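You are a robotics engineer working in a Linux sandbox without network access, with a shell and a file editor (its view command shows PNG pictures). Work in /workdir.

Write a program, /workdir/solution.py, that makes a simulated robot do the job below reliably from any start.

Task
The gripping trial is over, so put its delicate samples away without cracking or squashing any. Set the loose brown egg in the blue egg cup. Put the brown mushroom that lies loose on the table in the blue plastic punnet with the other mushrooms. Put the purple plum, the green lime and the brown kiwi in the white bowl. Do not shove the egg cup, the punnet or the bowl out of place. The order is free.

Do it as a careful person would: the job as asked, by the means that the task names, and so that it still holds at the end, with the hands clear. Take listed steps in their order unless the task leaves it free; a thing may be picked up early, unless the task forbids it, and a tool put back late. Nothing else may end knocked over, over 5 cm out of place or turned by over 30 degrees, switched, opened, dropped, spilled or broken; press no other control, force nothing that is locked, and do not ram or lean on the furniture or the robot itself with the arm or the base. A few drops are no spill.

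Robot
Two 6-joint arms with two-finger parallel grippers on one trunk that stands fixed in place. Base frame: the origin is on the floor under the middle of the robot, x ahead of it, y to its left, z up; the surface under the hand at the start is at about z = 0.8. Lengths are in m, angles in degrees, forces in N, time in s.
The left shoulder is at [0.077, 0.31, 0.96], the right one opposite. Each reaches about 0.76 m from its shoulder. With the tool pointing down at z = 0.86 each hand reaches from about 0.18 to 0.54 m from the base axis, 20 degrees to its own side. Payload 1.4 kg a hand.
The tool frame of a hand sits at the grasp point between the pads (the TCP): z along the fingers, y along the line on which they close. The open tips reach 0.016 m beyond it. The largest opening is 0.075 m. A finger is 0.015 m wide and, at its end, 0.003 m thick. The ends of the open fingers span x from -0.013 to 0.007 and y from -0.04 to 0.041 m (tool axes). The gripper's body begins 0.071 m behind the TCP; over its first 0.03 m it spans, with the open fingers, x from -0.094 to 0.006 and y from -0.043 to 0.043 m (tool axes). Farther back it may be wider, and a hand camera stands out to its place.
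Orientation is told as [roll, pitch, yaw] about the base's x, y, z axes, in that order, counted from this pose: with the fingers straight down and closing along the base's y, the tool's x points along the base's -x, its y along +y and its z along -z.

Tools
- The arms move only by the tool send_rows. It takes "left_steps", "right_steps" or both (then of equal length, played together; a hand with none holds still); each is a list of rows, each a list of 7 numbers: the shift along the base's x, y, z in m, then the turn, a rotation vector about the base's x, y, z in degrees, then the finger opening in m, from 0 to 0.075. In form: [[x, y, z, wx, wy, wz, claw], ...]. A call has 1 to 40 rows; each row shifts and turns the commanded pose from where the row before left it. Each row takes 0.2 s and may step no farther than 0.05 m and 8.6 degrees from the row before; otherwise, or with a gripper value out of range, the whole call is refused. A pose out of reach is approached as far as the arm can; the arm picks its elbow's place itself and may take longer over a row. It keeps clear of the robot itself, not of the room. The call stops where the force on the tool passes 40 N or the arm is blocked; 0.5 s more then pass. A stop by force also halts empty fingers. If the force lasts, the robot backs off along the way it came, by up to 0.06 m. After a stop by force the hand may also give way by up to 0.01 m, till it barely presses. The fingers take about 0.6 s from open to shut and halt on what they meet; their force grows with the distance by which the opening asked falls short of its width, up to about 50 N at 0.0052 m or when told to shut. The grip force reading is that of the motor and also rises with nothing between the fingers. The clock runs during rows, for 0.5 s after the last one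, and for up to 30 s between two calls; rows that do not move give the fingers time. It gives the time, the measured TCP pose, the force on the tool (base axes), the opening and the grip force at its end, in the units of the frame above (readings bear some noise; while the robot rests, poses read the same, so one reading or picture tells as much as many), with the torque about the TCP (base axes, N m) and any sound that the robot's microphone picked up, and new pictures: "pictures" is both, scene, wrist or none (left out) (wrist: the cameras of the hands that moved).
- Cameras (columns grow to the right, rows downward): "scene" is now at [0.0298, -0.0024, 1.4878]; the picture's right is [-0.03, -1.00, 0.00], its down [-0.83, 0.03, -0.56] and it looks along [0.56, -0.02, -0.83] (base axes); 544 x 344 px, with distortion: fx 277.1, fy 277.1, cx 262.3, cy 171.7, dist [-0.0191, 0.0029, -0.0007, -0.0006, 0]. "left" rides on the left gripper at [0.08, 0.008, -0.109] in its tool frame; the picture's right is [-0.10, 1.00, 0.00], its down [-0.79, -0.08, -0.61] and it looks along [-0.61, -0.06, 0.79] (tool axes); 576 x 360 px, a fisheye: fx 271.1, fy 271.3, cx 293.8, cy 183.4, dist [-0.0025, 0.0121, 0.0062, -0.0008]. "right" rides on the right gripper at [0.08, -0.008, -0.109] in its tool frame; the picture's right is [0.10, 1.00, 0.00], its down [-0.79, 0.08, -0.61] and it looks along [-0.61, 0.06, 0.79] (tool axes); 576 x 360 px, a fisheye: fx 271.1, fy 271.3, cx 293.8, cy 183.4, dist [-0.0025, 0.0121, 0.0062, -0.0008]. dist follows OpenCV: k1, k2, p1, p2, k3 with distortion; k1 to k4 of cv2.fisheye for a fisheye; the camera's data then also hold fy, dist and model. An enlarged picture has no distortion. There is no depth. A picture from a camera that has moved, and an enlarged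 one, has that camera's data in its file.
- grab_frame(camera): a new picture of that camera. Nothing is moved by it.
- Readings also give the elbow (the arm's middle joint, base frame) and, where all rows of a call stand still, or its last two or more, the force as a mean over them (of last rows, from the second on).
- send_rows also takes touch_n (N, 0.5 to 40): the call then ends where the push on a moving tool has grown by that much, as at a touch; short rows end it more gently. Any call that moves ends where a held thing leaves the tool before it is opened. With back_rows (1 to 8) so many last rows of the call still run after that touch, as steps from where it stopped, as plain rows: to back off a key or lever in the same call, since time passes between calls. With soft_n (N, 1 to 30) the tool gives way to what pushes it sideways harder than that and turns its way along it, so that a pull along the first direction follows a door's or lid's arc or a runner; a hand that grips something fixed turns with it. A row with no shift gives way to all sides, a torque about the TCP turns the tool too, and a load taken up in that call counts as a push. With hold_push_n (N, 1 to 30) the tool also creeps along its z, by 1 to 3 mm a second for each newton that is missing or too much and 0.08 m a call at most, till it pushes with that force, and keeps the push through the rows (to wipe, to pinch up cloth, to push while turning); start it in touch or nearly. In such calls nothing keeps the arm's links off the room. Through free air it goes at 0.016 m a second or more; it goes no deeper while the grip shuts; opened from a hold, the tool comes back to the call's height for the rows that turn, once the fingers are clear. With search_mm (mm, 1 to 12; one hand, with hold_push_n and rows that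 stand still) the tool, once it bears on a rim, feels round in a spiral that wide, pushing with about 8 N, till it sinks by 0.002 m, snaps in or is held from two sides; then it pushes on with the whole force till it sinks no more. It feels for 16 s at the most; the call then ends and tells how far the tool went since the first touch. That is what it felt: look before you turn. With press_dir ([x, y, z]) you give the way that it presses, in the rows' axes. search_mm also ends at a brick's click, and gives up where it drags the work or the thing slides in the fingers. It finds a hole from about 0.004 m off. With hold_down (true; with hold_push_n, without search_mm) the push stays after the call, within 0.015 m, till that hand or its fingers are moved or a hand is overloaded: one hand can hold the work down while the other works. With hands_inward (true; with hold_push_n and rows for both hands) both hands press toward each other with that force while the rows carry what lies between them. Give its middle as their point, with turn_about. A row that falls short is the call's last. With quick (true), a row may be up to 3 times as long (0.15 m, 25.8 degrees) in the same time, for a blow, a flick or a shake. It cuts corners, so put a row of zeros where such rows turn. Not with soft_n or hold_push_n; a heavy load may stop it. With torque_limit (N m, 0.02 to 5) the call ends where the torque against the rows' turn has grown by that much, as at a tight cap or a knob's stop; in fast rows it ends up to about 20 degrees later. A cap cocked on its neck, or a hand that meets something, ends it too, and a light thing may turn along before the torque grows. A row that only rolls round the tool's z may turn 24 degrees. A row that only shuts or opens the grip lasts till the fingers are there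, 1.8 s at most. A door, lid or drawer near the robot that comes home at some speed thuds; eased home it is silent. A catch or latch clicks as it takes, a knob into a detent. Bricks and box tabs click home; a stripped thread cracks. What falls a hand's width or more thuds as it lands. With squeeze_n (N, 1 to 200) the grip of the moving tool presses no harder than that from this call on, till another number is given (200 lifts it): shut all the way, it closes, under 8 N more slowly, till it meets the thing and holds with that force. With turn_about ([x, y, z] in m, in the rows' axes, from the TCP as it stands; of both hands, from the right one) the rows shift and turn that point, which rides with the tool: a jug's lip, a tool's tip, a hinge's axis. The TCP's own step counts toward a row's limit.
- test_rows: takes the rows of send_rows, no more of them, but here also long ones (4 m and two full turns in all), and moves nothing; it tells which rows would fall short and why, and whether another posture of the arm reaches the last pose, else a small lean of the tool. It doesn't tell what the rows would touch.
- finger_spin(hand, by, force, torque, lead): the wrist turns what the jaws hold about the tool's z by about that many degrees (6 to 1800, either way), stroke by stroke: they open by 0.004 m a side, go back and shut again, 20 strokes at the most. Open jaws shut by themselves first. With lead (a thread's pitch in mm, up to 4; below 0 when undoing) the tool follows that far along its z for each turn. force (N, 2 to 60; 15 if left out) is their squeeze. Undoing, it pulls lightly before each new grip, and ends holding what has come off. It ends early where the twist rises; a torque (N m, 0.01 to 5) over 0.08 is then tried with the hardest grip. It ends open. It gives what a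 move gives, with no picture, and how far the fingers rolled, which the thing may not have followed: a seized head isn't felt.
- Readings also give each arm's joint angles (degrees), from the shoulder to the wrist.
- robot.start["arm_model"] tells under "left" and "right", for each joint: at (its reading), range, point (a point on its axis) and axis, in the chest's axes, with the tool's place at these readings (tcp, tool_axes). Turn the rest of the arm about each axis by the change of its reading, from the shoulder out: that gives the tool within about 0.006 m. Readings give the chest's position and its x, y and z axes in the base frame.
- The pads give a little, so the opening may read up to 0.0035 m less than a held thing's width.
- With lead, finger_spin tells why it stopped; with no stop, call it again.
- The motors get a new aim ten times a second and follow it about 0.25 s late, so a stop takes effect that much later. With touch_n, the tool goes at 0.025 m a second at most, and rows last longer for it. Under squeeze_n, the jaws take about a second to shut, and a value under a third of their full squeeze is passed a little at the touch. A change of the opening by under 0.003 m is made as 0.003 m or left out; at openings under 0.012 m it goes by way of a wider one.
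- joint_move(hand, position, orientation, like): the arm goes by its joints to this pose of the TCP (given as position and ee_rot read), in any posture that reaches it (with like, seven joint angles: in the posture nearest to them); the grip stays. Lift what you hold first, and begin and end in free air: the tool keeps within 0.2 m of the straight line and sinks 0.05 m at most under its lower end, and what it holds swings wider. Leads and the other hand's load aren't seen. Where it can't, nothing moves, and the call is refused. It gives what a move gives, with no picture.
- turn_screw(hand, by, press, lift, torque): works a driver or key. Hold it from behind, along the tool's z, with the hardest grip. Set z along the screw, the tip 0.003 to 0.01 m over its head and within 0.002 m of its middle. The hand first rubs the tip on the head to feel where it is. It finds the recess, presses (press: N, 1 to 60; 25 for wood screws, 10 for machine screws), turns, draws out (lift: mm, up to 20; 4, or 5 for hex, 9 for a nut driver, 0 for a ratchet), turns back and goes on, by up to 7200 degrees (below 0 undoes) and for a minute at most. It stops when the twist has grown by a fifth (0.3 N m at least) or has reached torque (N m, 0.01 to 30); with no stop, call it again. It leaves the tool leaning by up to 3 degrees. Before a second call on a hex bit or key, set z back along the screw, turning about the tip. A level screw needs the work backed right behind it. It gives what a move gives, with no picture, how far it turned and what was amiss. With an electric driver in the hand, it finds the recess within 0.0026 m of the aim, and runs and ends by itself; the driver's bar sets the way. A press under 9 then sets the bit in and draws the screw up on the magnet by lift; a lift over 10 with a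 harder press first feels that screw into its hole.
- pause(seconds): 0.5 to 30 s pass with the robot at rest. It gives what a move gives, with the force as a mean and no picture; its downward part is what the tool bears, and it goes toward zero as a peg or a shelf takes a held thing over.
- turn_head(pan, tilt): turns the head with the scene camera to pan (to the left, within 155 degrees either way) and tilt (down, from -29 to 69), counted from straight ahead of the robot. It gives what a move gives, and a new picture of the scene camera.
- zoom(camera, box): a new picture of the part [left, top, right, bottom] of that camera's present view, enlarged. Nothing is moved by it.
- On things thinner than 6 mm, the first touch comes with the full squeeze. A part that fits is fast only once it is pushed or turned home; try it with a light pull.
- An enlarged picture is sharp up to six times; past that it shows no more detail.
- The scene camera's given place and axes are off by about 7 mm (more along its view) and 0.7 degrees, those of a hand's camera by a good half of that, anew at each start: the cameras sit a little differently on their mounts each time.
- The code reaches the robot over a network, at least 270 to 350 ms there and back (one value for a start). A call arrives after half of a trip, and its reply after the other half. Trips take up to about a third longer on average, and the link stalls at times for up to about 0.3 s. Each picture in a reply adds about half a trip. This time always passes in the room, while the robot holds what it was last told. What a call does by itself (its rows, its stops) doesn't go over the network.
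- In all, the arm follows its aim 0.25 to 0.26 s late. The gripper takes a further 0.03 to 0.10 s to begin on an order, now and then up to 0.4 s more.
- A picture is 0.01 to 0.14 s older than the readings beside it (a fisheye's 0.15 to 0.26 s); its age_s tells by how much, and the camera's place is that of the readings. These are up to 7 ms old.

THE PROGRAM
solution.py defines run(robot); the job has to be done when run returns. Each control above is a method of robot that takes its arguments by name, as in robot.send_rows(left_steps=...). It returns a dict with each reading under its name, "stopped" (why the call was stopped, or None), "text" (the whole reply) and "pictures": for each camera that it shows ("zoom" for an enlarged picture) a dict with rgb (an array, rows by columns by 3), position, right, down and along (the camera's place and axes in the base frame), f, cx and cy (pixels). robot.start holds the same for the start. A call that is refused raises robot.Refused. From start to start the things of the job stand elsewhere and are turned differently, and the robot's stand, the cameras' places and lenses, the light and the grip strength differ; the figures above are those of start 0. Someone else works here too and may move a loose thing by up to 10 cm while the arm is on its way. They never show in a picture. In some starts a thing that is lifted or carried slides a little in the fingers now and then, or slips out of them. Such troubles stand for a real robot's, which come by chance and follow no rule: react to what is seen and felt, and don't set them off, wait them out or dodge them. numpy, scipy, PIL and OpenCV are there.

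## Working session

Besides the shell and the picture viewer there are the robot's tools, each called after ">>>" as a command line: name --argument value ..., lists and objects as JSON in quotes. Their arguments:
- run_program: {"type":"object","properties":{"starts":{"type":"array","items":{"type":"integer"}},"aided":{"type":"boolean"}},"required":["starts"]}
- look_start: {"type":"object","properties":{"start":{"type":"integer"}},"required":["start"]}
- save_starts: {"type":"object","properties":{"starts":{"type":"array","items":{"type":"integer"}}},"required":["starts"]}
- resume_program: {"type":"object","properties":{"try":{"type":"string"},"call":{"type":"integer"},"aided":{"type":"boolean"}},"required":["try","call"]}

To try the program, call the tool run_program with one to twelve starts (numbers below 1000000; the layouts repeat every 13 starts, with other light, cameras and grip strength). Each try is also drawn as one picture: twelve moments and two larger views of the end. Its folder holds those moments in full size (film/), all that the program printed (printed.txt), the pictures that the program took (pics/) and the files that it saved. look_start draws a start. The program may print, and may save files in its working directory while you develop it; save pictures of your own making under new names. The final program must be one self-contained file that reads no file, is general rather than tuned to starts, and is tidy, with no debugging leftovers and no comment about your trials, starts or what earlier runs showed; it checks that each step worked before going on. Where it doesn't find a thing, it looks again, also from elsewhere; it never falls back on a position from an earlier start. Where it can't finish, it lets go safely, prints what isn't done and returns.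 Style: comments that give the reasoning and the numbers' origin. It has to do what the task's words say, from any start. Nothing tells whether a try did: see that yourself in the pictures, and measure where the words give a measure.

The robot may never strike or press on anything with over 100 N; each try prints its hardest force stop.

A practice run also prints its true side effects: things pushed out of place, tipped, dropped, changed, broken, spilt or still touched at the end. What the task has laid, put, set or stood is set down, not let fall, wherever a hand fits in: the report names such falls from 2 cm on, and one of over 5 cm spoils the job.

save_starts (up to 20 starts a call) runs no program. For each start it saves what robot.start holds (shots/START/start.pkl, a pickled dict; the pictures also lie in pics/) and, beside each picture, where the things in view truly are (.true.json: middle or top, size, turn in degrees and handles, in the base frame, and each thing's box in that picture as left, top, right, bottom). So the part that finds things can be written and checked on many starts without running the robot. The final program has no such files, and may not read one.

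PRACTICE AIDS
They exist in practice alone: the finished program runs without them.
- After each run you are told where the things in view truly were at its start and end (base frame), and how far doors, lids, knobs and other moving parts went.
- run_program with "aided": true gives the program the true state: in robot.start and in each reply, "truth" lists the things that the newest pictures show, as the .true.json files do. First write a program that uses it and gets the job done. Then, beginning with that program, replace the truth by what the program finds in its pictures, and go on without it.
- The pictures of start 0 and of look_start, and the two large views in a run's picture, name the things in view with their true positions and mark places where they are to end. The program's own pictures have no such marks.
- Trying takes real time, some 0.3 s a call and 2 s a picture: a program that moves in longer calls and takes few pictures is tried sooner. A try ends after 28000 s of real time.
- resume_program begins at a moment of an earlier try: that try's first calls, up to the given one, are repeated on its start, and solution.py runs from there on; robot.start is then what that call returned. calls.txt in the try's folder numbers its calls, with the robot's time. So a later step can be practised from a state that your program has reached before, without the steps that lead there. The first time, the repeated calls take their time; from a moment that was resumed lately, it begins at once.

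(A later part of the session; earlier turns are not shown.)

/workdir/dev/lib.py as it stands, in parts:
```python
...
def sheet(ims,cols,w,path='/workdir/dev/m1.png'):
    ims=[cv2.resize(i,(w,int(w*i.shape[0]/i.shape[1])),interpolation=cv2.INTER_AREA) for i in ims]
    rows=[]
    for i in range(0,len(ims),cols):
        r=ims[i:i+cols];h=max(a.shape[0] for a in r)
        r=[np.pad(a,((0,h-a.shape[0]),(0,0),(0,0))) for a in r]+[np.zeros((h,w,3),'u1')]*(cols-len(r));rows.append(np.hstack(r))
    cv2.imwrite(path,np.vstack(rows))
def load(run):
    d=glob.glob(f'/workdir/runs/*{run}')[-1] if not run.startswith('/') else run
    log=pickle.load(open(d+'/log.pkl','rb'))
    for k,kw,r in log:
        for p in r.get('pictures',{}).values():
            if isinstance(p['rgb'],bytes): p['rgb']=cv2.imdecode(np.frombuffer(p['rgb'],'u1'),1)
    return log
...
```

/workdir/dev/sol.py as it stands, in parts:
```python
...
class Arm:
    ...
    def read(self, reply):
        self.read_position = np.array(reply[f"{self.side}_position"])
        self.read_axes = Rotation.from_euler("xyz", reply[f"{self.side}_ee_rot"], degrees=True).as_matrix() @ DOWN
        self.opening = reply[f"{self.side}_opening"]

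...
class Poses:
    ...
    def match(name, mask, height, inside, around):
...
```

>>> run_program --starts '[195,196,197,198,199,200,201,202,203,204,205,206]'

```text
start 195: the program ran to its end; ended at 277 s after 136 calls; force stops 0; side effects: none; picture: runs/031_start195/film.png
truly, at the start (base frame, m): egg middle [0.486, 0.345, 0.819], turned 170.0 degrees; egg cup middle [0.469, 0.204, 0.831], turned -169.0 degrees; brown mushroom middle [0.377, 0.164, 0.819], turned -33.0 degrees; mushroom punnet middle [0.578, 0.07, 0.825], turned -90.0 degrees; plum middle [0.553, -0.389, 0.827]; cereal bowl middle [0.581, -0.185, 0.834], turned 90.0 degrees; lime middle [0.442, -0.404, 0.824]; kiwi middle [0.404, -0.179, 0.823]; small brown mushroom middle [0.553, 0.009, 0.821], turned -50.0 degrees; small brown mushroom middle [0.583, 0.045, 0.82], turned 42.0 degrees; white mushroom middle [0.62, 0.04, 0.818], turned -132.0 degrees; small brown mushroom middle [0.556, 0.133, 0.82], turned 109.0 degrees
truly, at the end (base frame, m): egg middle [0.47, 0.203, 0.859], turned 168.0 degrees; egg cup middle [0.47, 0.203, 0.831], turned -168.0 degrees; brown mushroom middle [0.542, 0.079, 0.822], turned 68.0 degrees; mushroom punnet middle [0.578, 0.07, 0.825], turned -90.0 degrees; plum middle [0.571, -0.224, 0.856]; cereal bowl middle [0.581, -0.185, 0.834], turned 90.0 degrees; lime middle [0.547, -0.179, 0.848]; kiwi middle [0.603, -0.184, 0.835]; force gauge middle [0.511, -0.93, 1.042], slid to -0.0 (shut 0.0, open 0.065)
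truly, parts that move: left soft finger upper link turns from 0 (shut) to 40 (open) degrees: -0.1 at the start, -0.1 to -0.1 on the way, -0.1 at the end; left soft finger tip turns from 0 (shut) to 40 (open) degrees: -0 at the start, -0 to -0 on the way, -0 at the end; left soft finger lower link turns from 0 (shut) to 40 (open) degrees: -0.1 at the start, -0.1 to -0.1 on the way, -0.1 at the end; left soft finger root turns from 0 (shut) to 40 (open) degrees: -0.2 at the start, -0.2 to -0.2 on the way, -0.2 at the end; air pump switch slides from 0 (shut) to 16 (open) mm: 0 at the start, 0 to 0 on the way, 0 at the end; right soft finger tip turns from 0 (shut) to 40 (open) degrees: -0 at the start, -0 to -0 on the way, -0 at the end; right soft finger upper link turns from 0 (shut) to 40 (open) degrees: -0.1 at the start, -0.1 to -0.1 on the way, -0.1 at the end; force gauge slides from 0 (shut) to 65 (open) mm: -0 at the start, -0 to -0 on the way, -0 at the end
the kiwi is in the bowl
the lime is in the bowl
the plum is in the bowl
the mushroom is in the punnet
the egg is in the egg cup

start 196: the program ran to its end; ended at 271 s after 141 calls; force stops 0; side effects: none; picture: runs/031_start196/film.png
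truly, at the start (base frame, m): egg middle [0.606, 0.235, 0.819], turned 65.0 degrees; egg cup middle [0.597, 0.389, 0.831], turned -69.0 degrees; brown mushroom middle [0.554, 0.007, 0.819], turned 30.0 degrees; mushroom punnet middle [0.687, 0.12, 0.825], turned -90.0 degrees; plum middle [0.641, -0.36, 0.827]; cereal bowl middle [0.677, -0.11, 0.834], turned -90.0 degrees; lime middle [0.586, -0.282, 0.824]; kiwi middle [0.502, -0.09, 0.823]; small brown mushroom middle [0.665, 0.183, 0.82], turned 109.0 degrees; white mushroom middle [0.707, 0.155, 0.819], turned 10.0 degrees; small brown mushroom middle [0.662, 0.059, 0.821], turned -50.0 degrees; small brown mushroom middle [0.692, 0.095, 0.82], turned 42.0 degrees; white mushroom middle [0.729, 0.09, 0.818], turned -132.0 degrees
truly, at the end (base frame, m): egg middle [0.597, 0.388, 0.861], turned -174.0 degrees; egg cup middle [0.597, 0.389, 0.831], turned -70.0 degrees; brown mushroom middle [0.664, 0.129, 0.823], turned 51.0 degrees; mushroom punnet middle [0.687, 0.12, 0.825], turned -90.0 degrees; plum middle [0.68, -0.147, 0.857]; cereal bowl middle [0.677, -0.11, 0.834], turned -90.0 degrees; lime middle [0.647, -0.112, 0.843]; kiwi middle [0.702, -0.1, 0.837]; force gauge middle [0.611, -0.88, 1.042], slid to -0.0 (shut 0.0, open 0.065)
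truly, parts that move: force gauge slides from 0 (shut) to 65 (open) mm: -0 at the start, -0 to -0 on the way, -0 at the end; left soft finger upper link turns from 0 (shut) to 40 (open) degrees: -0.1 at the start, -0.1 to -0.1 on the way, -0.1 at the end; left soft finger tip turns from 0 (shut) to 40 (open) degrees: -0 at the start, -0 to -0 on the way, -0 at the end; left soft finger lower link turns from 0 (shut) to 40 (open) degrees: -0.1 at the start, -0.1 to -0.1 on the way, -0.1 at the end; left soft finger root turns from 0 (shut) to 40 (open) degrees: -0.2 at the start, -0.2 to -0.2 on the way, -0.2 at the end; right soft finger lower link turns from 0 (shut) to 40 (open) degrees: -0.1 at the start, -0.1 to -0.1 on the way, -0.1 at the end; air pump switch slides from 0 (shut) to 16 (open) mm: 0 at the start, 0 to 0 on the way, 0 at the end; right soft finger root turns from 0 (shut) to 40 (open) degrees: -0.2 at the start, -0.2 to -0.2 on the way, -0.2 at the end
the kiwi is in the bowl
the lime is in the bowl
the plum is in the bowl
the mushroom is in the punnet
the egg is in the egg cup

start 197: the program ran to its end; ended at 257 s after 139 calls; force stops 0; side effects: none; picture: runs/031_start197/film.png
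truly, at the start (base frame, m): egg middle [0.507, 0.402, 0.819], turned -163.0 degrees; egg cup middle [0.618, 0.268, 0.831], turned 53.0 degrees; brown mushroom middle [0.421, 0.125, 0.819], turned -179.0 degrees; mushroom punnet middle [0.624, 0.12, 0.825], turned -90.0 degrees; plum middle [0.577, -0.343, 0.827]; cereal bowl middle [0.632, -0.064, 0.834], turned 2.0 degrees; lime middle [0.662, -0.272, 0.824]; kiwi middle [0.505, 0.064, 0.823]; small brown mushroom middle [0.599, 0.059, 0.821], turned -50.0 degrees
truly, at the end (base frame, m): egg middle [0.618, 0.268, 0.859], turned -155.0 degrees; egg cup middle [0.618, 0.268, 0.831], turned 53.0 degrees; brown mushroom middle [0.587, 0.137, 0.823], turned -153.0 degrees; mushroom punnet middle [0.624, 0.12, 0.825], turned -90.0 degrees; plum middle [0.618, -0.026, 0.862]; cereal bowl middle [0.632, -0.064, 0.834], turned 2.0 degrees; lime middle [0.6, -0.086, 0.85]; kiwi middle [0.648, -0.059, 0.833]; force gauge middle [0.561, -0.88, 1.042], slid to -0.0 (shut 0.0, open 0.065)
truly, parts that move: force gauge slides from 0 (shut) to 65 (open) mm: -0 at the start, -0 to -0 on the way, -0 at the end; left soft finger upper link turns from 0 (shut) to 40 (open) degrees: -0.1 at the start, -0.1 to -0.1 on the way, -0.1 at the end; left soft finger tip turns from 0 (shut) to 40 (open) degrees: -0 at the start, -0 to -0 on the way, -0 at the end; left soft finger lower link turns from 0 (shut) to 40 (open) degrees: -0.1 at the start, -0.1 to -0.1 on the way, -0.1 at the end; left soft finger root turns from 0 (shut) to 40 (open) degrees: -0.2 at the start, -0.2 to -0.2 on the way, -0.2 at the end; right soft finger lower link turns from 0 (shut) to 40 (open) degrees: -0.1 at the start, -0.1 to -0.1 on the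 way, -0.1 at the end; right soft finger upper link turns from 0 (shut) to 40 (open) degrees: -0.1 at the start, -0.1 to -0.1 on the way, -0.1 at the end; right soft finger root turns from 0 (shut) to 40 (open) degrees: -0.2 at the start, -0.2 to -0.2 on the way, -0.2 at the end
the kiwi is in the bowl
the lime is in the bowl
the plum is in the bowl
the mushroom is in the punnet
the egg is in the egg cup

start 198: the program ran to its end; ended at 264 s after 138 calls; force stops 0; side effects: none; picture: runs/031_start198/film.png
truly, at the start (base frame, m): egg middle [0.626, 0.366, 0.82], turned -94.0 degrees; egg cup middle [0.639, 0.443, 0.831], turned -119.0 degrees; brown mushroom middle [0.525, 0.214, 0.819], turned -180.0 degrees; mushroom punnet middle [0.64, 0.151, 0.825], turned -90.0 degrees; plum middle [0.664, -0.316, 0.827]; cereal bowl middle [0.63, -0.079, 0.834], turned -90.0 degrees; lime middle [0.505, -0.101, 0.824]; kiwi middle [0.513, 0.046, 0.823]; small brown mushroom middle [0.618, 0.214, 0.82], turned 109.0 degrees; white mushroom middle [0.66, 0.186, 0.819], turned 10.0 degrees; small brown mushroom middle [0.645, 0.126, 0.82], turned 42.0 degrees; small brown mushroom middle [0.615, 0.09, 0.821], turned -50.0 degrees; white mushroom middle [0.682, 0.121, 0.818], turned -132.0 degrees
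truly, at the end (base frame, m): egg middle [0.641, 0.442, 0.86], turned 17.0 degrees; egg cup middle [0.641, 0.442, 0.831], turned -119.0 degrees; brown mushroom middle [0.617, 0.151, 0.824], turned -166.0 degrees; mushroom punnet middle [0.64, 0.151, 0.825], turned -90.0 degrees; plum middle [0.591, -0.07, 0.861]; cereal bowl middle [0.63, -0.079, 0.834], turned -90.0 degrees; lime middle [0.618, -0.114, 0.844]; kiwi middle [0.639, -0.067, 0.832]; gauge power key middle [0.578, -0.864, 0.995], slid to -0.0 (shut 0.0, open 0.002); gauge zero key middle [0.578, -0.896, 0.995], slid to -0.0 (shut 0.0, open 0.002); force gauge middle [0.611, -0.88, 1.042], slid to -0.0 (shut 0.0, open 0.065)
truly, parts that move: left soft finger upper link turns from 0 (shut) to 40 (open) degrees: -0.1 at the start, -0.1 to -0.1 on the way, -0.1 at the end; left soft finger tip turns from 0 (shut) to 40 (open) degrees: -0 at the start, -0 to -0 on the way, -0 at the end; left soft finger lower link turns from 0 (shut) to 40 (open) degrees: -0.1 at the start, -0.1 to -0.1 on the way, -0.1 at the end; left soft finger root turns from 0 (shut) to 40 (open) degrees: -0.2 at the start, -0.2 to -0.2 on the way, -0.2 at the end; air pump switch slides from 0 (shut) to 16 (open) mm: 0 at the start, 0 to 0 on the way, 0 at the end; force gauge slides from 0 (shut) to 65 (open) mm: -0 at the start, -0 to -0 on the way, -0 at the end; gauge power key slides from 0 (shut) to 2 (open) mm: -0 at the start, -0 to -0 on the way, -0 at the end; gauge zero key slides from 0 (shut) to 2 (open) mm: -0 at the start, -0 to -0 on the way, -0 at the end
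the kiwi is in the bowl
the lime is in the bowl
the plum is in the bowl
the mushroom is in the punnet
the egg is in the egg cup

start 199: the program ran to its end; ended at 305 s after 144 calls; force stops 0; side effects: none; picture: runs/031_start199/film.png
truly, at the start (base frame, m): egg middle [0.412, 0.438, 0.819], turned -73.0 degrees; egg cup middle [0.432, 0.351, 0.831], turned -112.0 degrees; brown mushroom middle [0.435, 0.277, 0.819], turned -5.0 degrees; mushroom punnet middle [0.54, 0.153, 0.825], turned -90.0 degrees; plum middle [0.505, -0.223, 0.827]; cereal bowl middle [0.53, -0.09, 0.834], turned 90.0 degrees; lime middle [0.468, -0.334, 0.824]; kiwi middle [0.395, 0.055, 0.823]; small brown mushroom middle [0.518, 0.216, 0.82], turned 109.0 degrees; white mushroom middle [0.56, 0.188, 0.819], turned 10.0 degrees; small brown mushroom middle [0.545, 0.128, 0.82], turned 42.0 degrees; small brown mushroom middle [0.515, 0.092, 0.821], turned -50.0 degrees; white mushroom middle [0.582, 0.123, 0.818], turned -132.0 degrees
truly, at the end (base frame, m): egg middle [0.509, 0.305, 0.869], turned -37.0 degrees; egg cup middle [0.509, 0.305, 0.831], turned -111.0 degrees; brown mushroom middle [0.514, 0.155, 0.824], turned -17.0 degrees; mushroom punnet middle [0.54, 0.153, 0.825], turned -90.0 degrees; plum middle [0.511, -0.054, 0.858]; cereal bowl middle [0.53, -0.09, 0.834], turned 90.0 degrees; lime middle [0.497, -0.104, 0.851]; kiwi middle [0.55, -0.086, 0.834]; force gauge middle [0.511, -0.88, 1.042], slid to -0.0 (shut 0.0, open 0.065)
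truly, parts that move: force gauge slides from 0 (shut) to 65 (open) mm: -0 at the start, -0 to -0 on the way, -0 at the end; left soft finger upper link turns from 0 (shut) to 40 (open) degrees: -0.1 at the start, -0.1 to -0.1 on the way, -0.1 at the end; left soft finger tip turns from 0 (shut) to 40 (open) degrees: -0 at the start, -0 to -0 on the way, -0 at the end; left soft finger lower link turns from 0 (shut) to 40 (open) degrees: -0.1 at the start, -0.1 to -0.1 on the way, -0.1 at the end; left soft finger root turns from 0 (shut) to 40 (open) degrees: -0.2 at the start, -0.2 to -0.2 on the way, -0.2 at the end
the egg cup is not where it was; looking again
the kiwi is in the bowl
the lime is in the bowl
the plum is in the bowl
the mushroom is in the punnet
the egg is in the egg cup

start 200: the program ran to its end; ended at 284 s after 138 calls; force stops 0; side effects: none; picture: runs/031_start200/film.png
truly, at the start (base frame, m): egg middle [0.47, 0.333, 0.819], turned 2.0 degrees; egg cup middle [0.667, 0.366, 0.831], turned 27.0 degrees; brown mushroom middle [0.497, 0.241, 0.819], turned -6.0 degrees; mushroom punnet middle [0.622, 0.17, 0.825], turned -90.0 degrees; plum middle [0.666, -0.333, 0.827]; cereal bowl middle [0.574, -0.047, 0.834], turned 67.0 degrees; lime middle [0.475, -0.242, 0.824]; kiwi middle [0.451, 0.124, 0.823]; small brown mushroom middle [0.6, 0.233, 0.82], turned 109.0 degrees; white mushroom middle [0.642, 0.205, 0.819], turned 10.0 degrees; small brown mushroom middle [0.597, 0.109, 0.821], turned -50.0 degrees; small brown mushroom middle [0.627, 0.145, 0.82], turned 42.0 degrees; white mushroom middle [0.664, 0.14, 0.818], turned -132.0 degrees
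truly, at the end (base frame, m): egg middle [0.667, 0.366, 0.859], turned -54.0 degrees; egg cup middle [0.667, 0.366, 0.831], turned 27.0 degrees; brown mushroom middle [0.587, 0.175, 0.822], turned -17.0 degrees; mushroom punnet middle [0.622, 0.17, 0.825], turned -90.0 degrees; plum middle [0.568, -0.006, 0.862]; cereal bowl middle [0.574, -0.047, 0.834], turned 67.0 degrees; lime middle [0.536, -0.048, 0.851]; kiwi middle [0.59, -0.045, 0.833]; force gauge middle [0.561, -0.83, 1.042], slid to -0.0 (shut 0.0, open 0.065)
truly, parts that move: gauge zero key slides from 0 (shut) to 2 (open) mm: -0 at the start, -0 to -0 on the way, -0 at the end; force gauge slides from 0 (shut) to 65 (open) mm: -0 at the start, -0 to -0 on the way, -0 at the end; left soft finger tip turns from 0 (shut) to 40 (open) degrees: -0 at the start, -0 to -0 on the way, -0 at the end; left soft finger upper link turns from 0 (shut) to 40 (open) degrees: -0.1 at the start, -0.1 to -0.1 on the way, -0.1 at the end; left soft finger lower link turns from 0 (shut) to 40 (open) degrees: -0.1 at the start, -0.1 to -0.1 on the way, -0.1 at the end; left soft finger root turns from 0 (shut) to 40 (open) degrees: -0.2 at the start, -0.2 to -0.2 on the way, -0.2 at the end; air pump switch slides from 0 (shut) to 16 (open) mm: 0 at the start, 0 to 0 on the way, 0 at the end; right soft finger tip turns from 0 (shut) to 40 (open) degrees: -0 at the start, -0 to -0 on the way, -0 at the end
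the kiwi is in the bowl
the lime is in the bowl
the plum is in the bowl
the mushroom is in the punnet
the egg is in the egg cup

start 201: the program ran to its end; ended at 273 s after 138 calls; force stops 0; side effects: none; picture: runs/031_start201/film.png
truly, at the start (base frame, m): egg middle [0.468, 0.318, 0.819], turned -148.0 degrees; egg cup middle [0.618, 0.282, 0.831], turned 63.0 degrees; brown mushroom middle [0.451, 0.044, 0.819], turned 145.0 degrees; mushroom punnet middle [0.59, 0.086, 0.825], turned -90.0 degrees; plum middle [0.631, -0.36, 0.827]; cereal bowl middle [0.58, -0.144, 0.834], turned -90.0 degrees; lime middle [0.541, -0.379, 0.824]; kiwi middle [0.434, -0.121, 0.823]; small brown mushroom middle [0.565, 0.025, 0.821], turned -50.0 degrees; small brown mushroom middle [0.595, 0.061, 0.82], turned 42.0 degrees; small brown mushroom middle [0.568, 0.149, 0.82], turned 109.0 degrees; white mushroom middle [0.632, 0.056, 0.818], turned -132.0 degrees
truly, at the end (base frame, m): egg middle [0.618, 0.282, 0.86], turned -46.0 degrees; egg cup middle [0.618, 0.282, 0.831], turned 64.0 degrees; brown mushroom middle [0.556, 0.09, 0.822], turned -112.0 degrees; mushroom punnet middle [0.59, 0.086, 0.825], turned -90.0 degrees; plum middle [0.603, -0.177, 0.86]; cereal bowl middle [0.58, -0.144, 0.834], turned -90.0 degrees; lime middle [0.545, -0.157, 0.854]; kiwi middle [0.593, -0.132, 0.834]; force gauge middle [0.561, -0.88, 1.042], slid to -0.0 (shut 0.0, open 0.065)
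truly, parts that move: force gauge slides from 0 (shut) to 65 (open) mm: -0 at the start, -0 to -0 on the way, -0 at the end; left soft finger upper link turns from 0 (shut) to 40 (open) degrees: -0.1 at the start, -0.1 to -0.1 on the way, -0.1 at the end; left soft finger tip turns from 0 (shut) to 40 (open) degrees: -0 at the start, -0 to -0 on the way, -0 at the end; left soft finger lower link turns from 0 (shut) to 40 (open) degrees: -0.1 at the start, -0.1 to -0.1 on the way, -0.1 at the end; left soft finger root turns from 0 (shut) to 40 (open) degrees: -0.2 at the start, -0.2 to -0.2 on the way, -0.2 at the end; right soft finger tip turns from 0 (shut) to 40 (open) degrees: -0 at the start, -0 to -0 on the way, -0 at the end; right soft finger upper link turns from 0 (shut) to 40 (open) degrees: -0.1 at the start, -0.1 to -0.1 on the way, -0.1 at the end; right soft finger lower link turns from 0 (shut) to 40 (open) degrees: -0.1 at the start, -0.1 to -0.1 on the way, -0.1 at the end
the kiwi is in the bowl
the lime is in the bowl
the plum is in the bowl
the mushroom is in the punnet
the egg is in the egg cup

start 202: the program ran to its end; ended at 264 s after 138 calls; force stops 0; side effects: none; picture: runs/031_start202/film.png
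truly, at the start (base frame, m): egg middle [0.492, 0.46, 0.82], turned -160.0 degrees; egg cup middle [0.627, 0.36, 0.831], turned 133.0 degrees; brown mushroom middle [0.502, 0.121, 0.819], turned -30.0 degrees; mushroom punnet middle [0.64, 0.159, 0.825], turned -90.0 degrees; plum middle [0.604, -0.227, 0.827]; cereal bowl middle [0.642, -0.065, 0.834], turned -1.0 degrees; lime middle [0.506, -0.142, 0.824]; kiwi middle [0.5, -0.037, 0.823]; small brown mushroom middle [0.618, 0.222, 0.82], turned 109.0 degrees; white mushroom middle [0.66, 0.194, 0.819], turned 10.0 degrees; small brown mushroom middle [0.615, 0.098, 0.821], turned -50.0 degrees; small brown mushroom middle [0.645, 0.134, 0.82], turned 42.0 degrees; white mushroom middle [0.682, 0.129, 0.818], turned -132.0 degrees
truly, at the end (base frame, m): egg middle [0.627, 0.359, 0.86], turned -55.0 degrees; egg cup middle [0.627, 0.36, 0.831], turned 132.0 degrees; brown mushroom middle [0.603, 0.175, 0.822], turned 76.0 degrees; mushroom punnet middle [0.64, 0.159, 0.825], turned -90.0 degrees; plum middle [0.634, -0.101, 0.846]; cereal bowl middle [0.642, -0.065, 0.834], turned -1.0 degrees; lime middle [0.606, -0.058, 0.843]; kiwi middle [0.663, -0.055, 0.836]; gauge zero key middle [0.578, -0.896, 0.995], slid to -0.0 (shut 0.0, open 0.002); force gauge middle [0.611, -0.88, 1.042], slid to -0.0 (shut 0.0, open 0.065)
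truly, parts that move: force gauge slides from 0 (shut) to 65 (open) mm: -0 at the start, -0 to -0 on the way, -0 at the end; gauge zero key slides from 0 (shut) to 2 (open) mm: -0 at the start, -0 to -0 on the way, -0 at the end
the kiwi is in the bowl
the lime is in the bowl
the plum is in the bowl
the mushroom is in the punnet
the egg is in the egg cup

start 203: the program ran to its end; ended at 284 s after 134 calls; force stops 0; side effects: none; picture: runs/031_start203/film.png
truly, at the start (base frame, m): egg middle [0.485, 0.422, 0.82], turned -110.0 degrees; egg cup middle [0.639, 0.302, 0.831], turned -56.0 degrees; brown mushroom middle [0.423, 0.129, 0.819], turned 17.0 degrees; mushroom punnet middle [0.59, 0.162, 0.825], turned -90.0 degrees; plum middle [0.635, -0.335, 0.827]; cereal bowl middle [0.558, -0.155, 0.834], turned 15.0 degrees; lime middle [0.476, -0.36, 0.824]; kiwi middle [0.439, 0.015, 0.823]; small brown mushroom middle [0.568, 0.225, 0.82], turned 109.0 degrees; small brown mushroom middle [0.565, 0.101, 0.821], turned -50.0 degrees
truly, at the end (base frame, m): egg middle [0.639, 0.302, 0.859], turned -83.0 degrees; egg cup middle [0.639, 0.302, 0.831], turned -56.0 degrees; brown mushroom middle [0.57, 0.167, 0.825], turned 41.0 degrees; mushroom punnet middle [0.59, 0.162, 0.825], turned -90.0 degrees; plum middle [0.585, -0.186, 0.856]; cereal bowl middle [0.558, -0.155, 0.834], turned 15.0 degrees; lime middle [0.521, -0.166, 0.857]; kiwi middle [0.567, -0.142, 0.833]; force gauge middle [0.561, -0.88, 1.042], slid to -0.0 (shut 0.0, open 0.065)
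truly, parts that move: left soft finger upper link turns from 0 (shut) to 40 (open) degrees: -0.1 at the start, -0.1 to -0.1 on the way, -0.1 at the end; left soft finger tip turns from 0 (shut) to 40 (open) degrees: -0 at the start, -0 to -0 on the way, -0 at the end; left soft finger lower link turns from 0 (shut) to 40 (open) degrees: -0.1 at the start, -0.1 to -0.1 on the way, -0.1 at the end; left soft finger root turns from 0 (shut) to 40 (open) degrees: -0.2 at the start, -0.2 to -0.2 on the way, -0.2 at the end; air pump switch slides from 0 (shut) to 16 (open) mm: 0 at the start, 0 to 0 on the way, 0 at the end; right soft finger tip turns from 0 (shut) to 40 (open) degrees: -0 at the start, -0 to -0 on the way, -0 at the end; right soft finger upper link turns from 0 (shut) to 40 (open) degrees: -0.1 at the start, -0.1 to -0.1 on the way, -0.1 at the end; right soft finger lower link turns from 0 (shut) to 40 (open) degrees: -0.1 at the start, -0.1 to -0.1 on the way, -0.1 at the end
the kiwi is in the bowl
the lime is in the bowl
the plum is in the bowl
the mushroom is in the punnet
the egg is in the egg cup

start 204: the program ran to its end; ended at 331 s after 146 calls; force stops 0; side effects: none; picture: runs/031_start204/film.png
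truly, at the start (base frame, m): egg middle [0.462, 0.287, 0.819], turned -23.0 degrees; egg cup middle [0.417, 0.415, 0.831], turned -15.0 degrees; brown mushroom middle [0.386, 0.092, 0.819], turned -98.0 degrees; mushroom punnet middle [0.505, 0.169, 0.825], turned -90.0 degrees; plum middle [0.497, -0.268, 0.827]; cereal bowl middle [0.495, -0.06, 0.834], turned -90.0 degrees; lime middle [0.373, -0.223, 0.824]; kiwi middle [0.367, 0.011, 0.823]; small brown mushroom middle [0.483, 0.232, 0.82], turned 110.0 degrees; small brown mushroom middle [0.48, 0.108, 0.821], turned -50.0 degrees; white mushroom middle [0.525, 0.204, 0.819], turned 11.0 degrees; left soft finger upper link middle [0.705, -0.603, 0.885], turned to -0.1 degrees (shut 0.0, open 40.0); left soft finger lower link middle [0.705, -0.603, 0.862], turned to -0.1 degrees (shut 0.0, open 40.0); left soft finger tip middle [0.705, -0.604, 0.908], turned to -0.0 degrees (shut 0.0, open 40.0); left soft finger root middle [0.705, -0.603, 0.839], turned to -0.2 degrees (shut 0.0, open 40.0); small foam sheet middle [0.825, -0.304, 0.802], turned -90.0 degrees
truly, at the end (base frame, m): egg middle [0.418, 0.415, 0.86], turned -166.0 degrees; egg cup middle [0.417, 0.415, 0.831], turned -15.0 degrees; brown mushroom middle [0.477, 0.172, 0.823], turned 16.0 degrees; mushroom punnet middle [0.505, 0.169, 0.825], turned -90.0 degrees; plum middle [0.507, -0.161, 0.854]; cereal bowl middle [0.493, -0.124, 0.834], turned -92.0 degrees; lime middle [0.463, -0.137, 0.845]; kiwi middle [0.515, -0.111, 0.837]; force gauge middle [0.511, -0.83, 1.042], slid to -0.0 (shut 0.0, open 0.065)
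truly, parts that move: left soft finger upper link turns from 0 (shut) to 40 (open) degrees: -0.1 at the start, -0.1 to -0.1 on the way, -0.1 at the end; left soft finger lower link turns from 0 (shut) to 40 (open) degrees: -0.1 at the start, -0.1 to -0.1 on the way, -0.1 at the end; left soft finger tip turns from 0 (shut) to 40 (open) degrees: -0 at the start, -0 to -0 on the way, -0 at the end; left soft finger root turns from 0 (shut) to 40 (open) degrees: -0.2 at the start, -0.2 to -0.2 on the way, -0.2 at the end; force gauge slides from 0 (shut) to 65 (open) mm: -0 at the start, -0 to -0 on the way, -0 at the end; gauge power key slides from 0 (shut) to 2 (open) mm: -0 at the start, -0 to -0 on the way, -0 at the end
the bowl is not where it was; looking again
the kiwi is in the bowl
the lime is in the bowl
the plum is in the bowl
the mushroom is in the punnet
the egg is in the egg cup

start 205: the program ran to its end; ended at 247 s after 134 calls; force stops 0; side effects: none; picture: runs/031_start205/film.png
truly, at the start (base frame, m): egg middle [0.522, 0.222, 0.819], turned 10.0 degrees; egg cup middle [0.644, 0.322, 0.831], turned -142.0 degrees; brown mushroom middle [0.531, 0.016, 0.819], turned 12.0 degrees; mushroom punnet middle [0.683, 0.07, 0.825], turned -90.0 degrees; plum middle [0.658, -0.352, 0.827]; cereal bowl middle [0.672, -0.148, 0.834], turned -166.0 degrees; lime middle [0.477, -0.215, 0.824]; kiwi middle [0.515, -0.067, 0.823]; small brown mushroom middle [0.661, 0.133, 0.82], turned 109.0 degrees; white mushroom middle [0.703, 0.105, 0.819], turned 10.0 degrees; small brown mushroom middle [0.688, 0.045, 0.82], turned 42.0 degrees; small brown mushroom middle [0.658, 0.009, 0.821], turned -50.0 degrees; white mushroom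 middle [0.725, 0.04, 0.818], turned -132.0 degrees
truly, at the end (base frame, m): egg middle [0.644, 0.322, 0.859], turned -32.0 degrees; egg cup middle [0.644, 0.322, 0.831], turned -142.0 degrees; brown mushroom middle [0.668, 0.081, 0.824], turned 25.0 degrees; mushroom punnet middle [0.683, 0.07, 0.825], turned -90.0 degrees; plum middle [0.687, -0.185, 0.857]; cereal bowl middle [0.672, -0.148, 0.834], turned -166.0 degrees; lime middle [0.644, -0.158, 0.844]; kiwi middle [0.694, -0.135, 0.837]
truly, parts that move: left soft finger upper link turns from 0 (shut) to 40 (open) degrees: -0.1 at the start, -0.1 to -0.1 on the way, -0.1 at the end; left soft finger tip turns from 0 (shut) to 40 (open) degrees: -0 at the start, -0 to -0 on the way, -0 at the end; left soft finger lower link turns from 0 (shut) to 40 (open) degrees: -0.1 at the start, -0.1 to -0.1 on the way, -0.1 at the end; left soft finger root turns from 0 (shut) to 40 (open) degrees: -0.2 at the start, -0.2 to -0.2 on the way, -0.2 at the end; gauge power key slides from 0 (shut) to 2 (open) mm: -0 at the start, -0 to -0 on the way, -0 at the end
the kiwi is in the bowl
the lime is in the bowl
the plum is in the bowl
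the mushroom is in the punnet
the egg is in the egg cup

start 206: the program ran to its end; ended at 336 s after 176 calls; force stops 0; side effects: none; picture: runs/031_start206/film.png
truly, at the start (base frame, m): egg middle [0.613, 0.182, 0.825], turned -68.0 degrees; egg cup middle [0.6, 0.29, 0.831], turned 50.0 degrees; brown mushroom middle [0.474, 0.111, 0.819], turned -130.0 degrees; mushroom punnet middle [0.588, 0.069, 0.825], turned -90.0 degrees; plum middle [0.561, -0.411, 0.827]; cereal bowl middle [0.578, -0.16, 0.834], turned -90.0 degrees; lime middle [0.456, -0.344, 0.824]; kiwi middle [0.448, -0.156, 0.823]; small brown mushroom middle [0.566, 0.132, 0.82], turned 109.0 degrees; white mushroom middle [0.608, 0.104, 0.819], turned 10.0 degrees; small brown mushroom middle [0.593, 0.045, 0.82], turned 43.0 degrees; small brown mushroom middle [0.562, 0.008, 0.821], turned -50.0 degrees; white mushroom middle [0.63, 0.039, 0.818], turned -133.0 degrees
truly, at the end (base frame, m): egg middle [0.6, 0.289, 0.869], turned -79.0 degrees; egg cup middle [0.6, 0.289, 0.831], turned 50.0 degrees; brown mushroom middle [0.562, 0.078, 0.823], turned -158.0 degrees; mushroom punnet middle [0.588, 0.068, 0.825], turned -90.0 degrees; plum middle [0.59, -0.196, 0.847]; cereal bowl middle [0.578, -0.16, 0.834], turned -90.0 degrees; lime middle [0.539, -0.154, 0.847]; kiwi middle [0.594, -0.145, 0.835]; force gauge middle [0.511, -0.93, 1.042], slid to -0.0 (shut 0.0, open 0.065)
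truly, parts that move: force gauge slides from 0 (shut) to 65 (open) mm: -0 at the start, -0 to -0 on the way, -0 at the end; left soft finger upper link turns from 0 (shut) to 40 (open) degrees: -0.1 at the start, -0.1 to -0.1 on the way, -0.1 at the end; left soft finger tip turns from 0 (shut) to 40 (open) degrees: -0 at the start, -0 to -0 on the way, -0 at the end; left soft finger lower link turns from 0 (shut) to 40 (open) degrees: -0.1 at the start, -0.1 to -0.1 on the way, -0.1 at the end; left soft finger root turns from 0 (shut) to 40 (open) degrees: -0.2 at the start, -0.2 to -0.2 on the way, -0.2 at the end; air pump switch slides from 0 (shut) to 16 (open) mm: 0 at the start, 0 to 0 on the way, 0 at the end; right soft finger tip turns from 0 (shut) to 40 (open) degrees: -0 at the start, -0 to -0 on the way, -0 at the end; right soft finger upper link turns from 0 (shut) to 40 (open) degrees: -0.1 at the start, -0.1 to -0.1 on the way, -0.1 at the end
the egg cup is not where it was; looking again
the kiwi is in the bowl
the lime is in the bowl
the plum is in the bowl
the mushroom is in the punnet
the egg is in the egg cup
```

```bash
cd /workdir/runs; ls 031_start206 031_start206/film; cut -c1-110 031_start206/calls.txt | sed -n 105,180p
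```

```text
031_start206:
calls.txt
film
film.png
pics
printed.txt
solution.py

031_start206/film:
00_0s.png
01_18s.png
02_50s.png
03_73s.png
04_94s.png
05_114s.png
06_154s.png
07_174s.png
08_212s.png
09_236s.png
10_312s.png
11_336s.png
105 191.6 s zoom
106 195.0 s send_rows
107 195.4 s grab_frame
108 198.9 s send_rows
109 200.1 s send_rows
110 201.1 s send_rows
111 202.2 s send_rows
112 203.4 s send_rows
113 206.4 s send_rows
114 212.4 s send_rows
115 213.7 s turn_head
116 214.4 s zoom
117 220.4 s send_rows
118 220.7 s grab_frame
119 221.3 s zoom
120 222.2 s grab_frame
121 223.6 s send_rows
122 229.4 s send_rows
123 229.8 s grab_frame
124 230.3 s zoom
125 231.3 s grab_frame
126 233.6 s send_rows
127 233.9 s grab_frame
128 234.4 s zoom
129 235.6 s grab_frame
130 237.6 s send_rows
131 240.8 s send_rows
132 244.6 s send_rows
133 249.6 s send_rows
134 249.9 s grab_frame
135 250.4 s zoom
136 252.8 s send_rows
137 261.4 s send_rows
138 261.7 s grab_frame
139 262.3 s zoom
140 265.0 s send_rows
141 265.3 s grab_frame
142 265.8 s zoom
143 268.3 s send_rows
144 269.5 s send_rows
145 272.9 s send_rows
146 277.4 s send_rows
147 278.7 s turn_head
148 279.3 s zoom
149 285.3 s send_rows
150 285.6 s grab_frame
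151 286.2 s zoom
152 287.1 s grab_frame
153 289.2 s send_rows
154 291.1 s send_rows
155 291.4 s grab_frame
156 291.9 s zoom
157 293.0 s grab_frame
158 296.5 s send_rows
159 299.5 s send_rows
160 303.3 s send_rows
161 312.3 s send_rows
162 313.9 s send_rows
163 314.2 s grab_frame
164 314.8 s zoom
165 316.4 s send_rows
166 318.9 s send_rows
167 319.2 s grab_frame
168 319.8 s zoom
169 322.1 s send_rows
170 323.3 s send_rows
171 324.8 s send_rows
172 327.8 s send_rows
173 332.9 s send_rows
174 334.2 s turn_head
175 334.8 s zoom
176 335.3 s zoom
```

View /workdir/runs/031_start206/film.png

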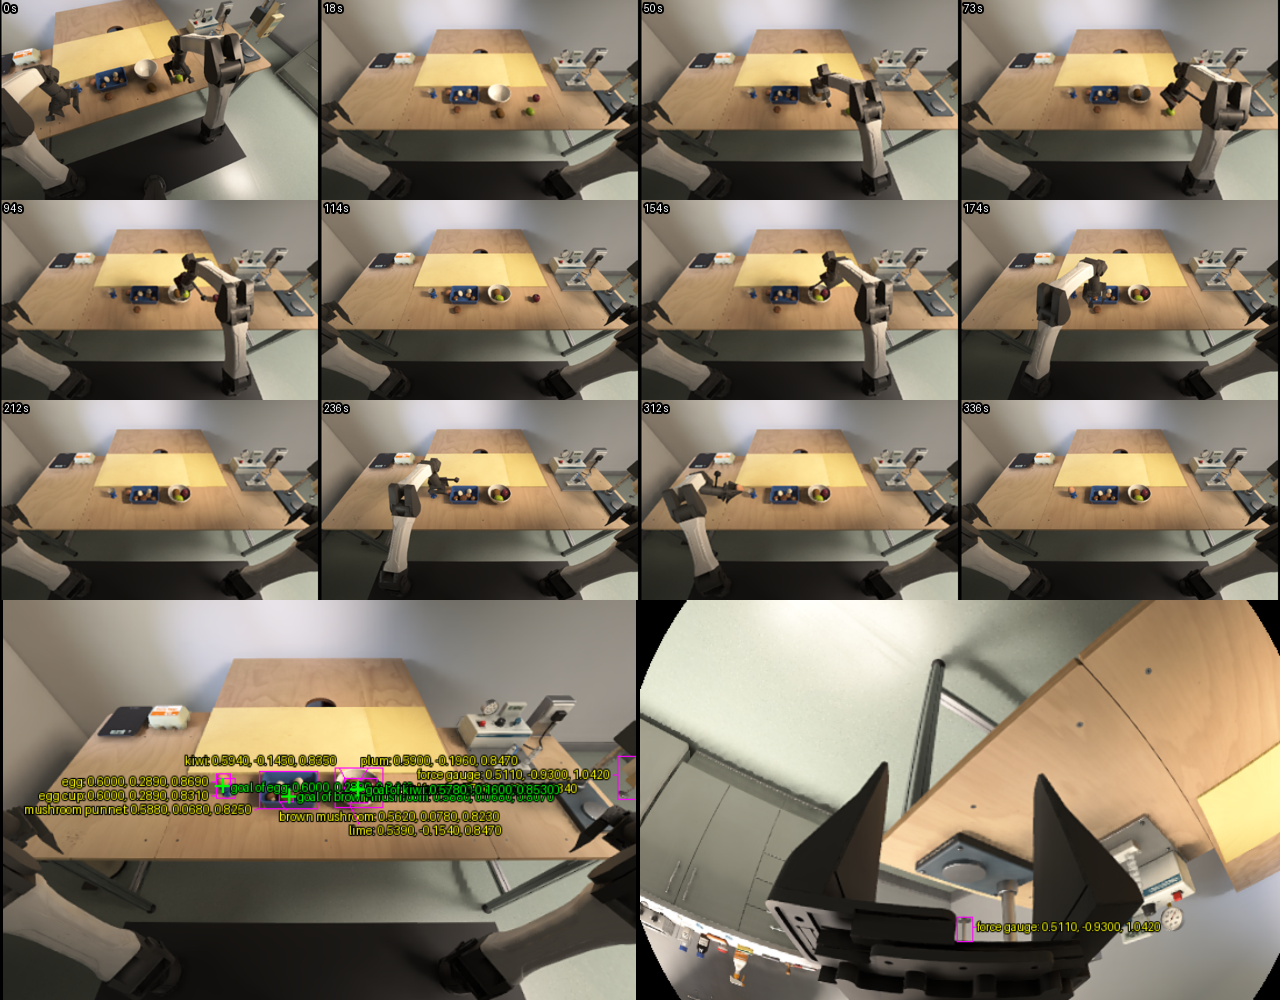

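```bash
cd /workdir/dev; ls ../runs/031_start206/pics | grep png | tail -42 | tr '\n' ' '
```

```text
110_scene.png 112_left.png 113_zoom.png 115_scene.png 117_left.png 118_zoom.png 119_scene.png 125_left.png 126_zoom.png 128_left.png 138_scene.png 139_zoom.png 141_left.png 142_zoom.png 143_scene.png 146_left.png 147_zoom.png 148_scene.png 150_left.png 151_zoom.png 152_scene.png 158_left.png 159_zoom.png 162_left.png 163_zoom.png 166_left.png 167_zoom.png 172_scene.png 173_zoom.png 175_left.png 176_zoom.png 177_scene.png 180_left.png 181_zoom.png 182_scene.png 189_left.png 190_zoom.png 193_left.png 194_zoom.png 201_scene.png 202_zoom.png 203_zoom.png 
```

```bash
cd /workdir/dev; python - <<'E'
from lib import *
d='/workdir/runs/031_start206/pics/'
ims=[]
for n in ('150_left','151_zoom','158_left','159_zoom','162_left','163_zoom','166_left','167_zoom','173_zoom','189_left','194_zoom','203_zoom'):
    im=cv2.imread(d+n+'.png');cv2.putText(im,n,(5,20),0,.7,(0,255,0),2);ims.append(im)
sheet(ims,4,380)
E
```

```text
(no output)
```

View /workdir/dev/m1.png

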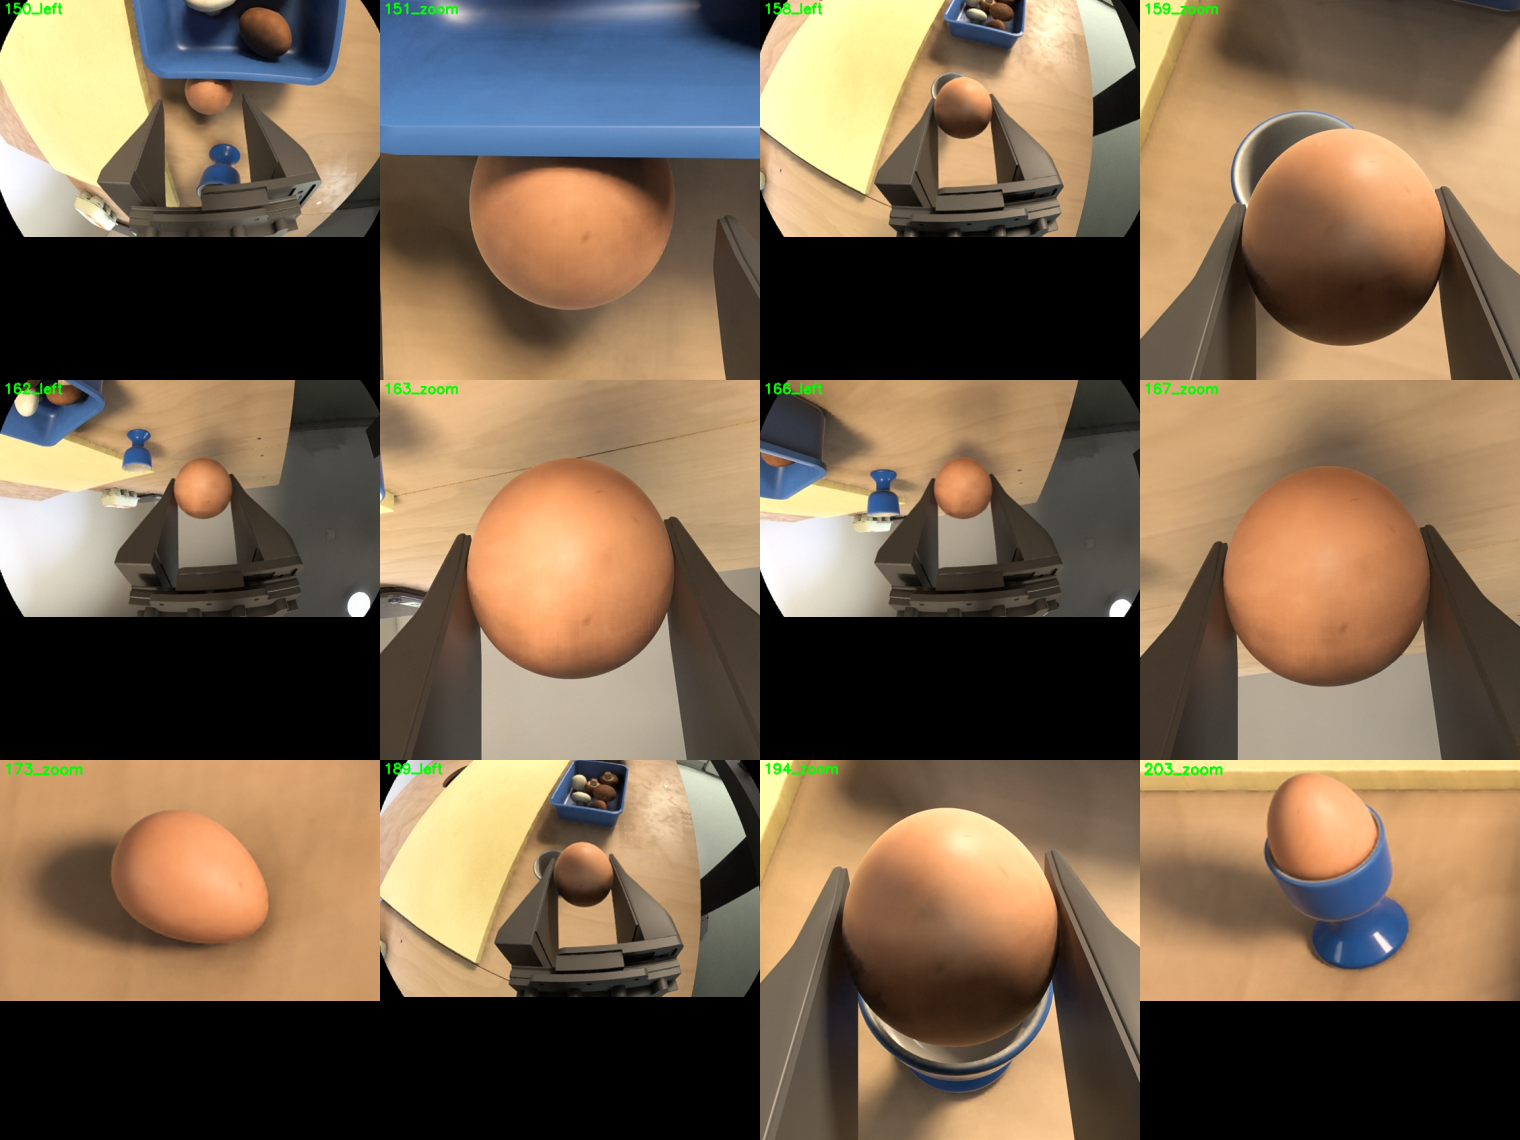

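```bash
cd /workdir/dev; cat > fa.py <<'E'
import glob,pickle,re,sys,numpy as np
NM={'egg':'egg','egg cup':'egg cup','mushroom':'brown mushroom','punnet':'mushroom punnet','plum':'plum','bowl':'cereal bowl','lime':'lime','kiwi':'kiwi'}
n=0
for d in sorted(glob.glob('/workdir/runs/*')):
    if d.split('/')[-1][:3]<sys.argv[1]: continue
    try: txt=open(d+'/notes.txt').read()
    except: continue
    n+=1;log=None
    for m in re.finditer(r'#(\d+) ! (\w+) (.*)',txt):
        c,fn,msg=m.groups()
        if fn not in('look','take') and 'not where' in msg: continue
        log=log or pickle.load(open(d+'/log.pkl','rb'));k=re.match(r'the (.*) is not where',msg);mv=''
        if k:
            if fn!='look': continue
            P=[np.array(t['centre']) for x in log[:int(c)+12] for t in x[2].get('truth') or [] if t['name']==NM[k[1]]]
            if not P: continue
            mv=max(np.linalg.norm(p-P[0]) for p in P)*1000
            if mv>15: continue
        print(d.split('/')[-1],c,fn,msg,mv)
print(n)
E
python fa.py 026
```

```text
027_start120 104 look the bowl is not where it was 0.0
027_start120 116 look the bowl is not where it was 0.0
027_start76 142 look the egg cup is not where it was 0.0
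46
```

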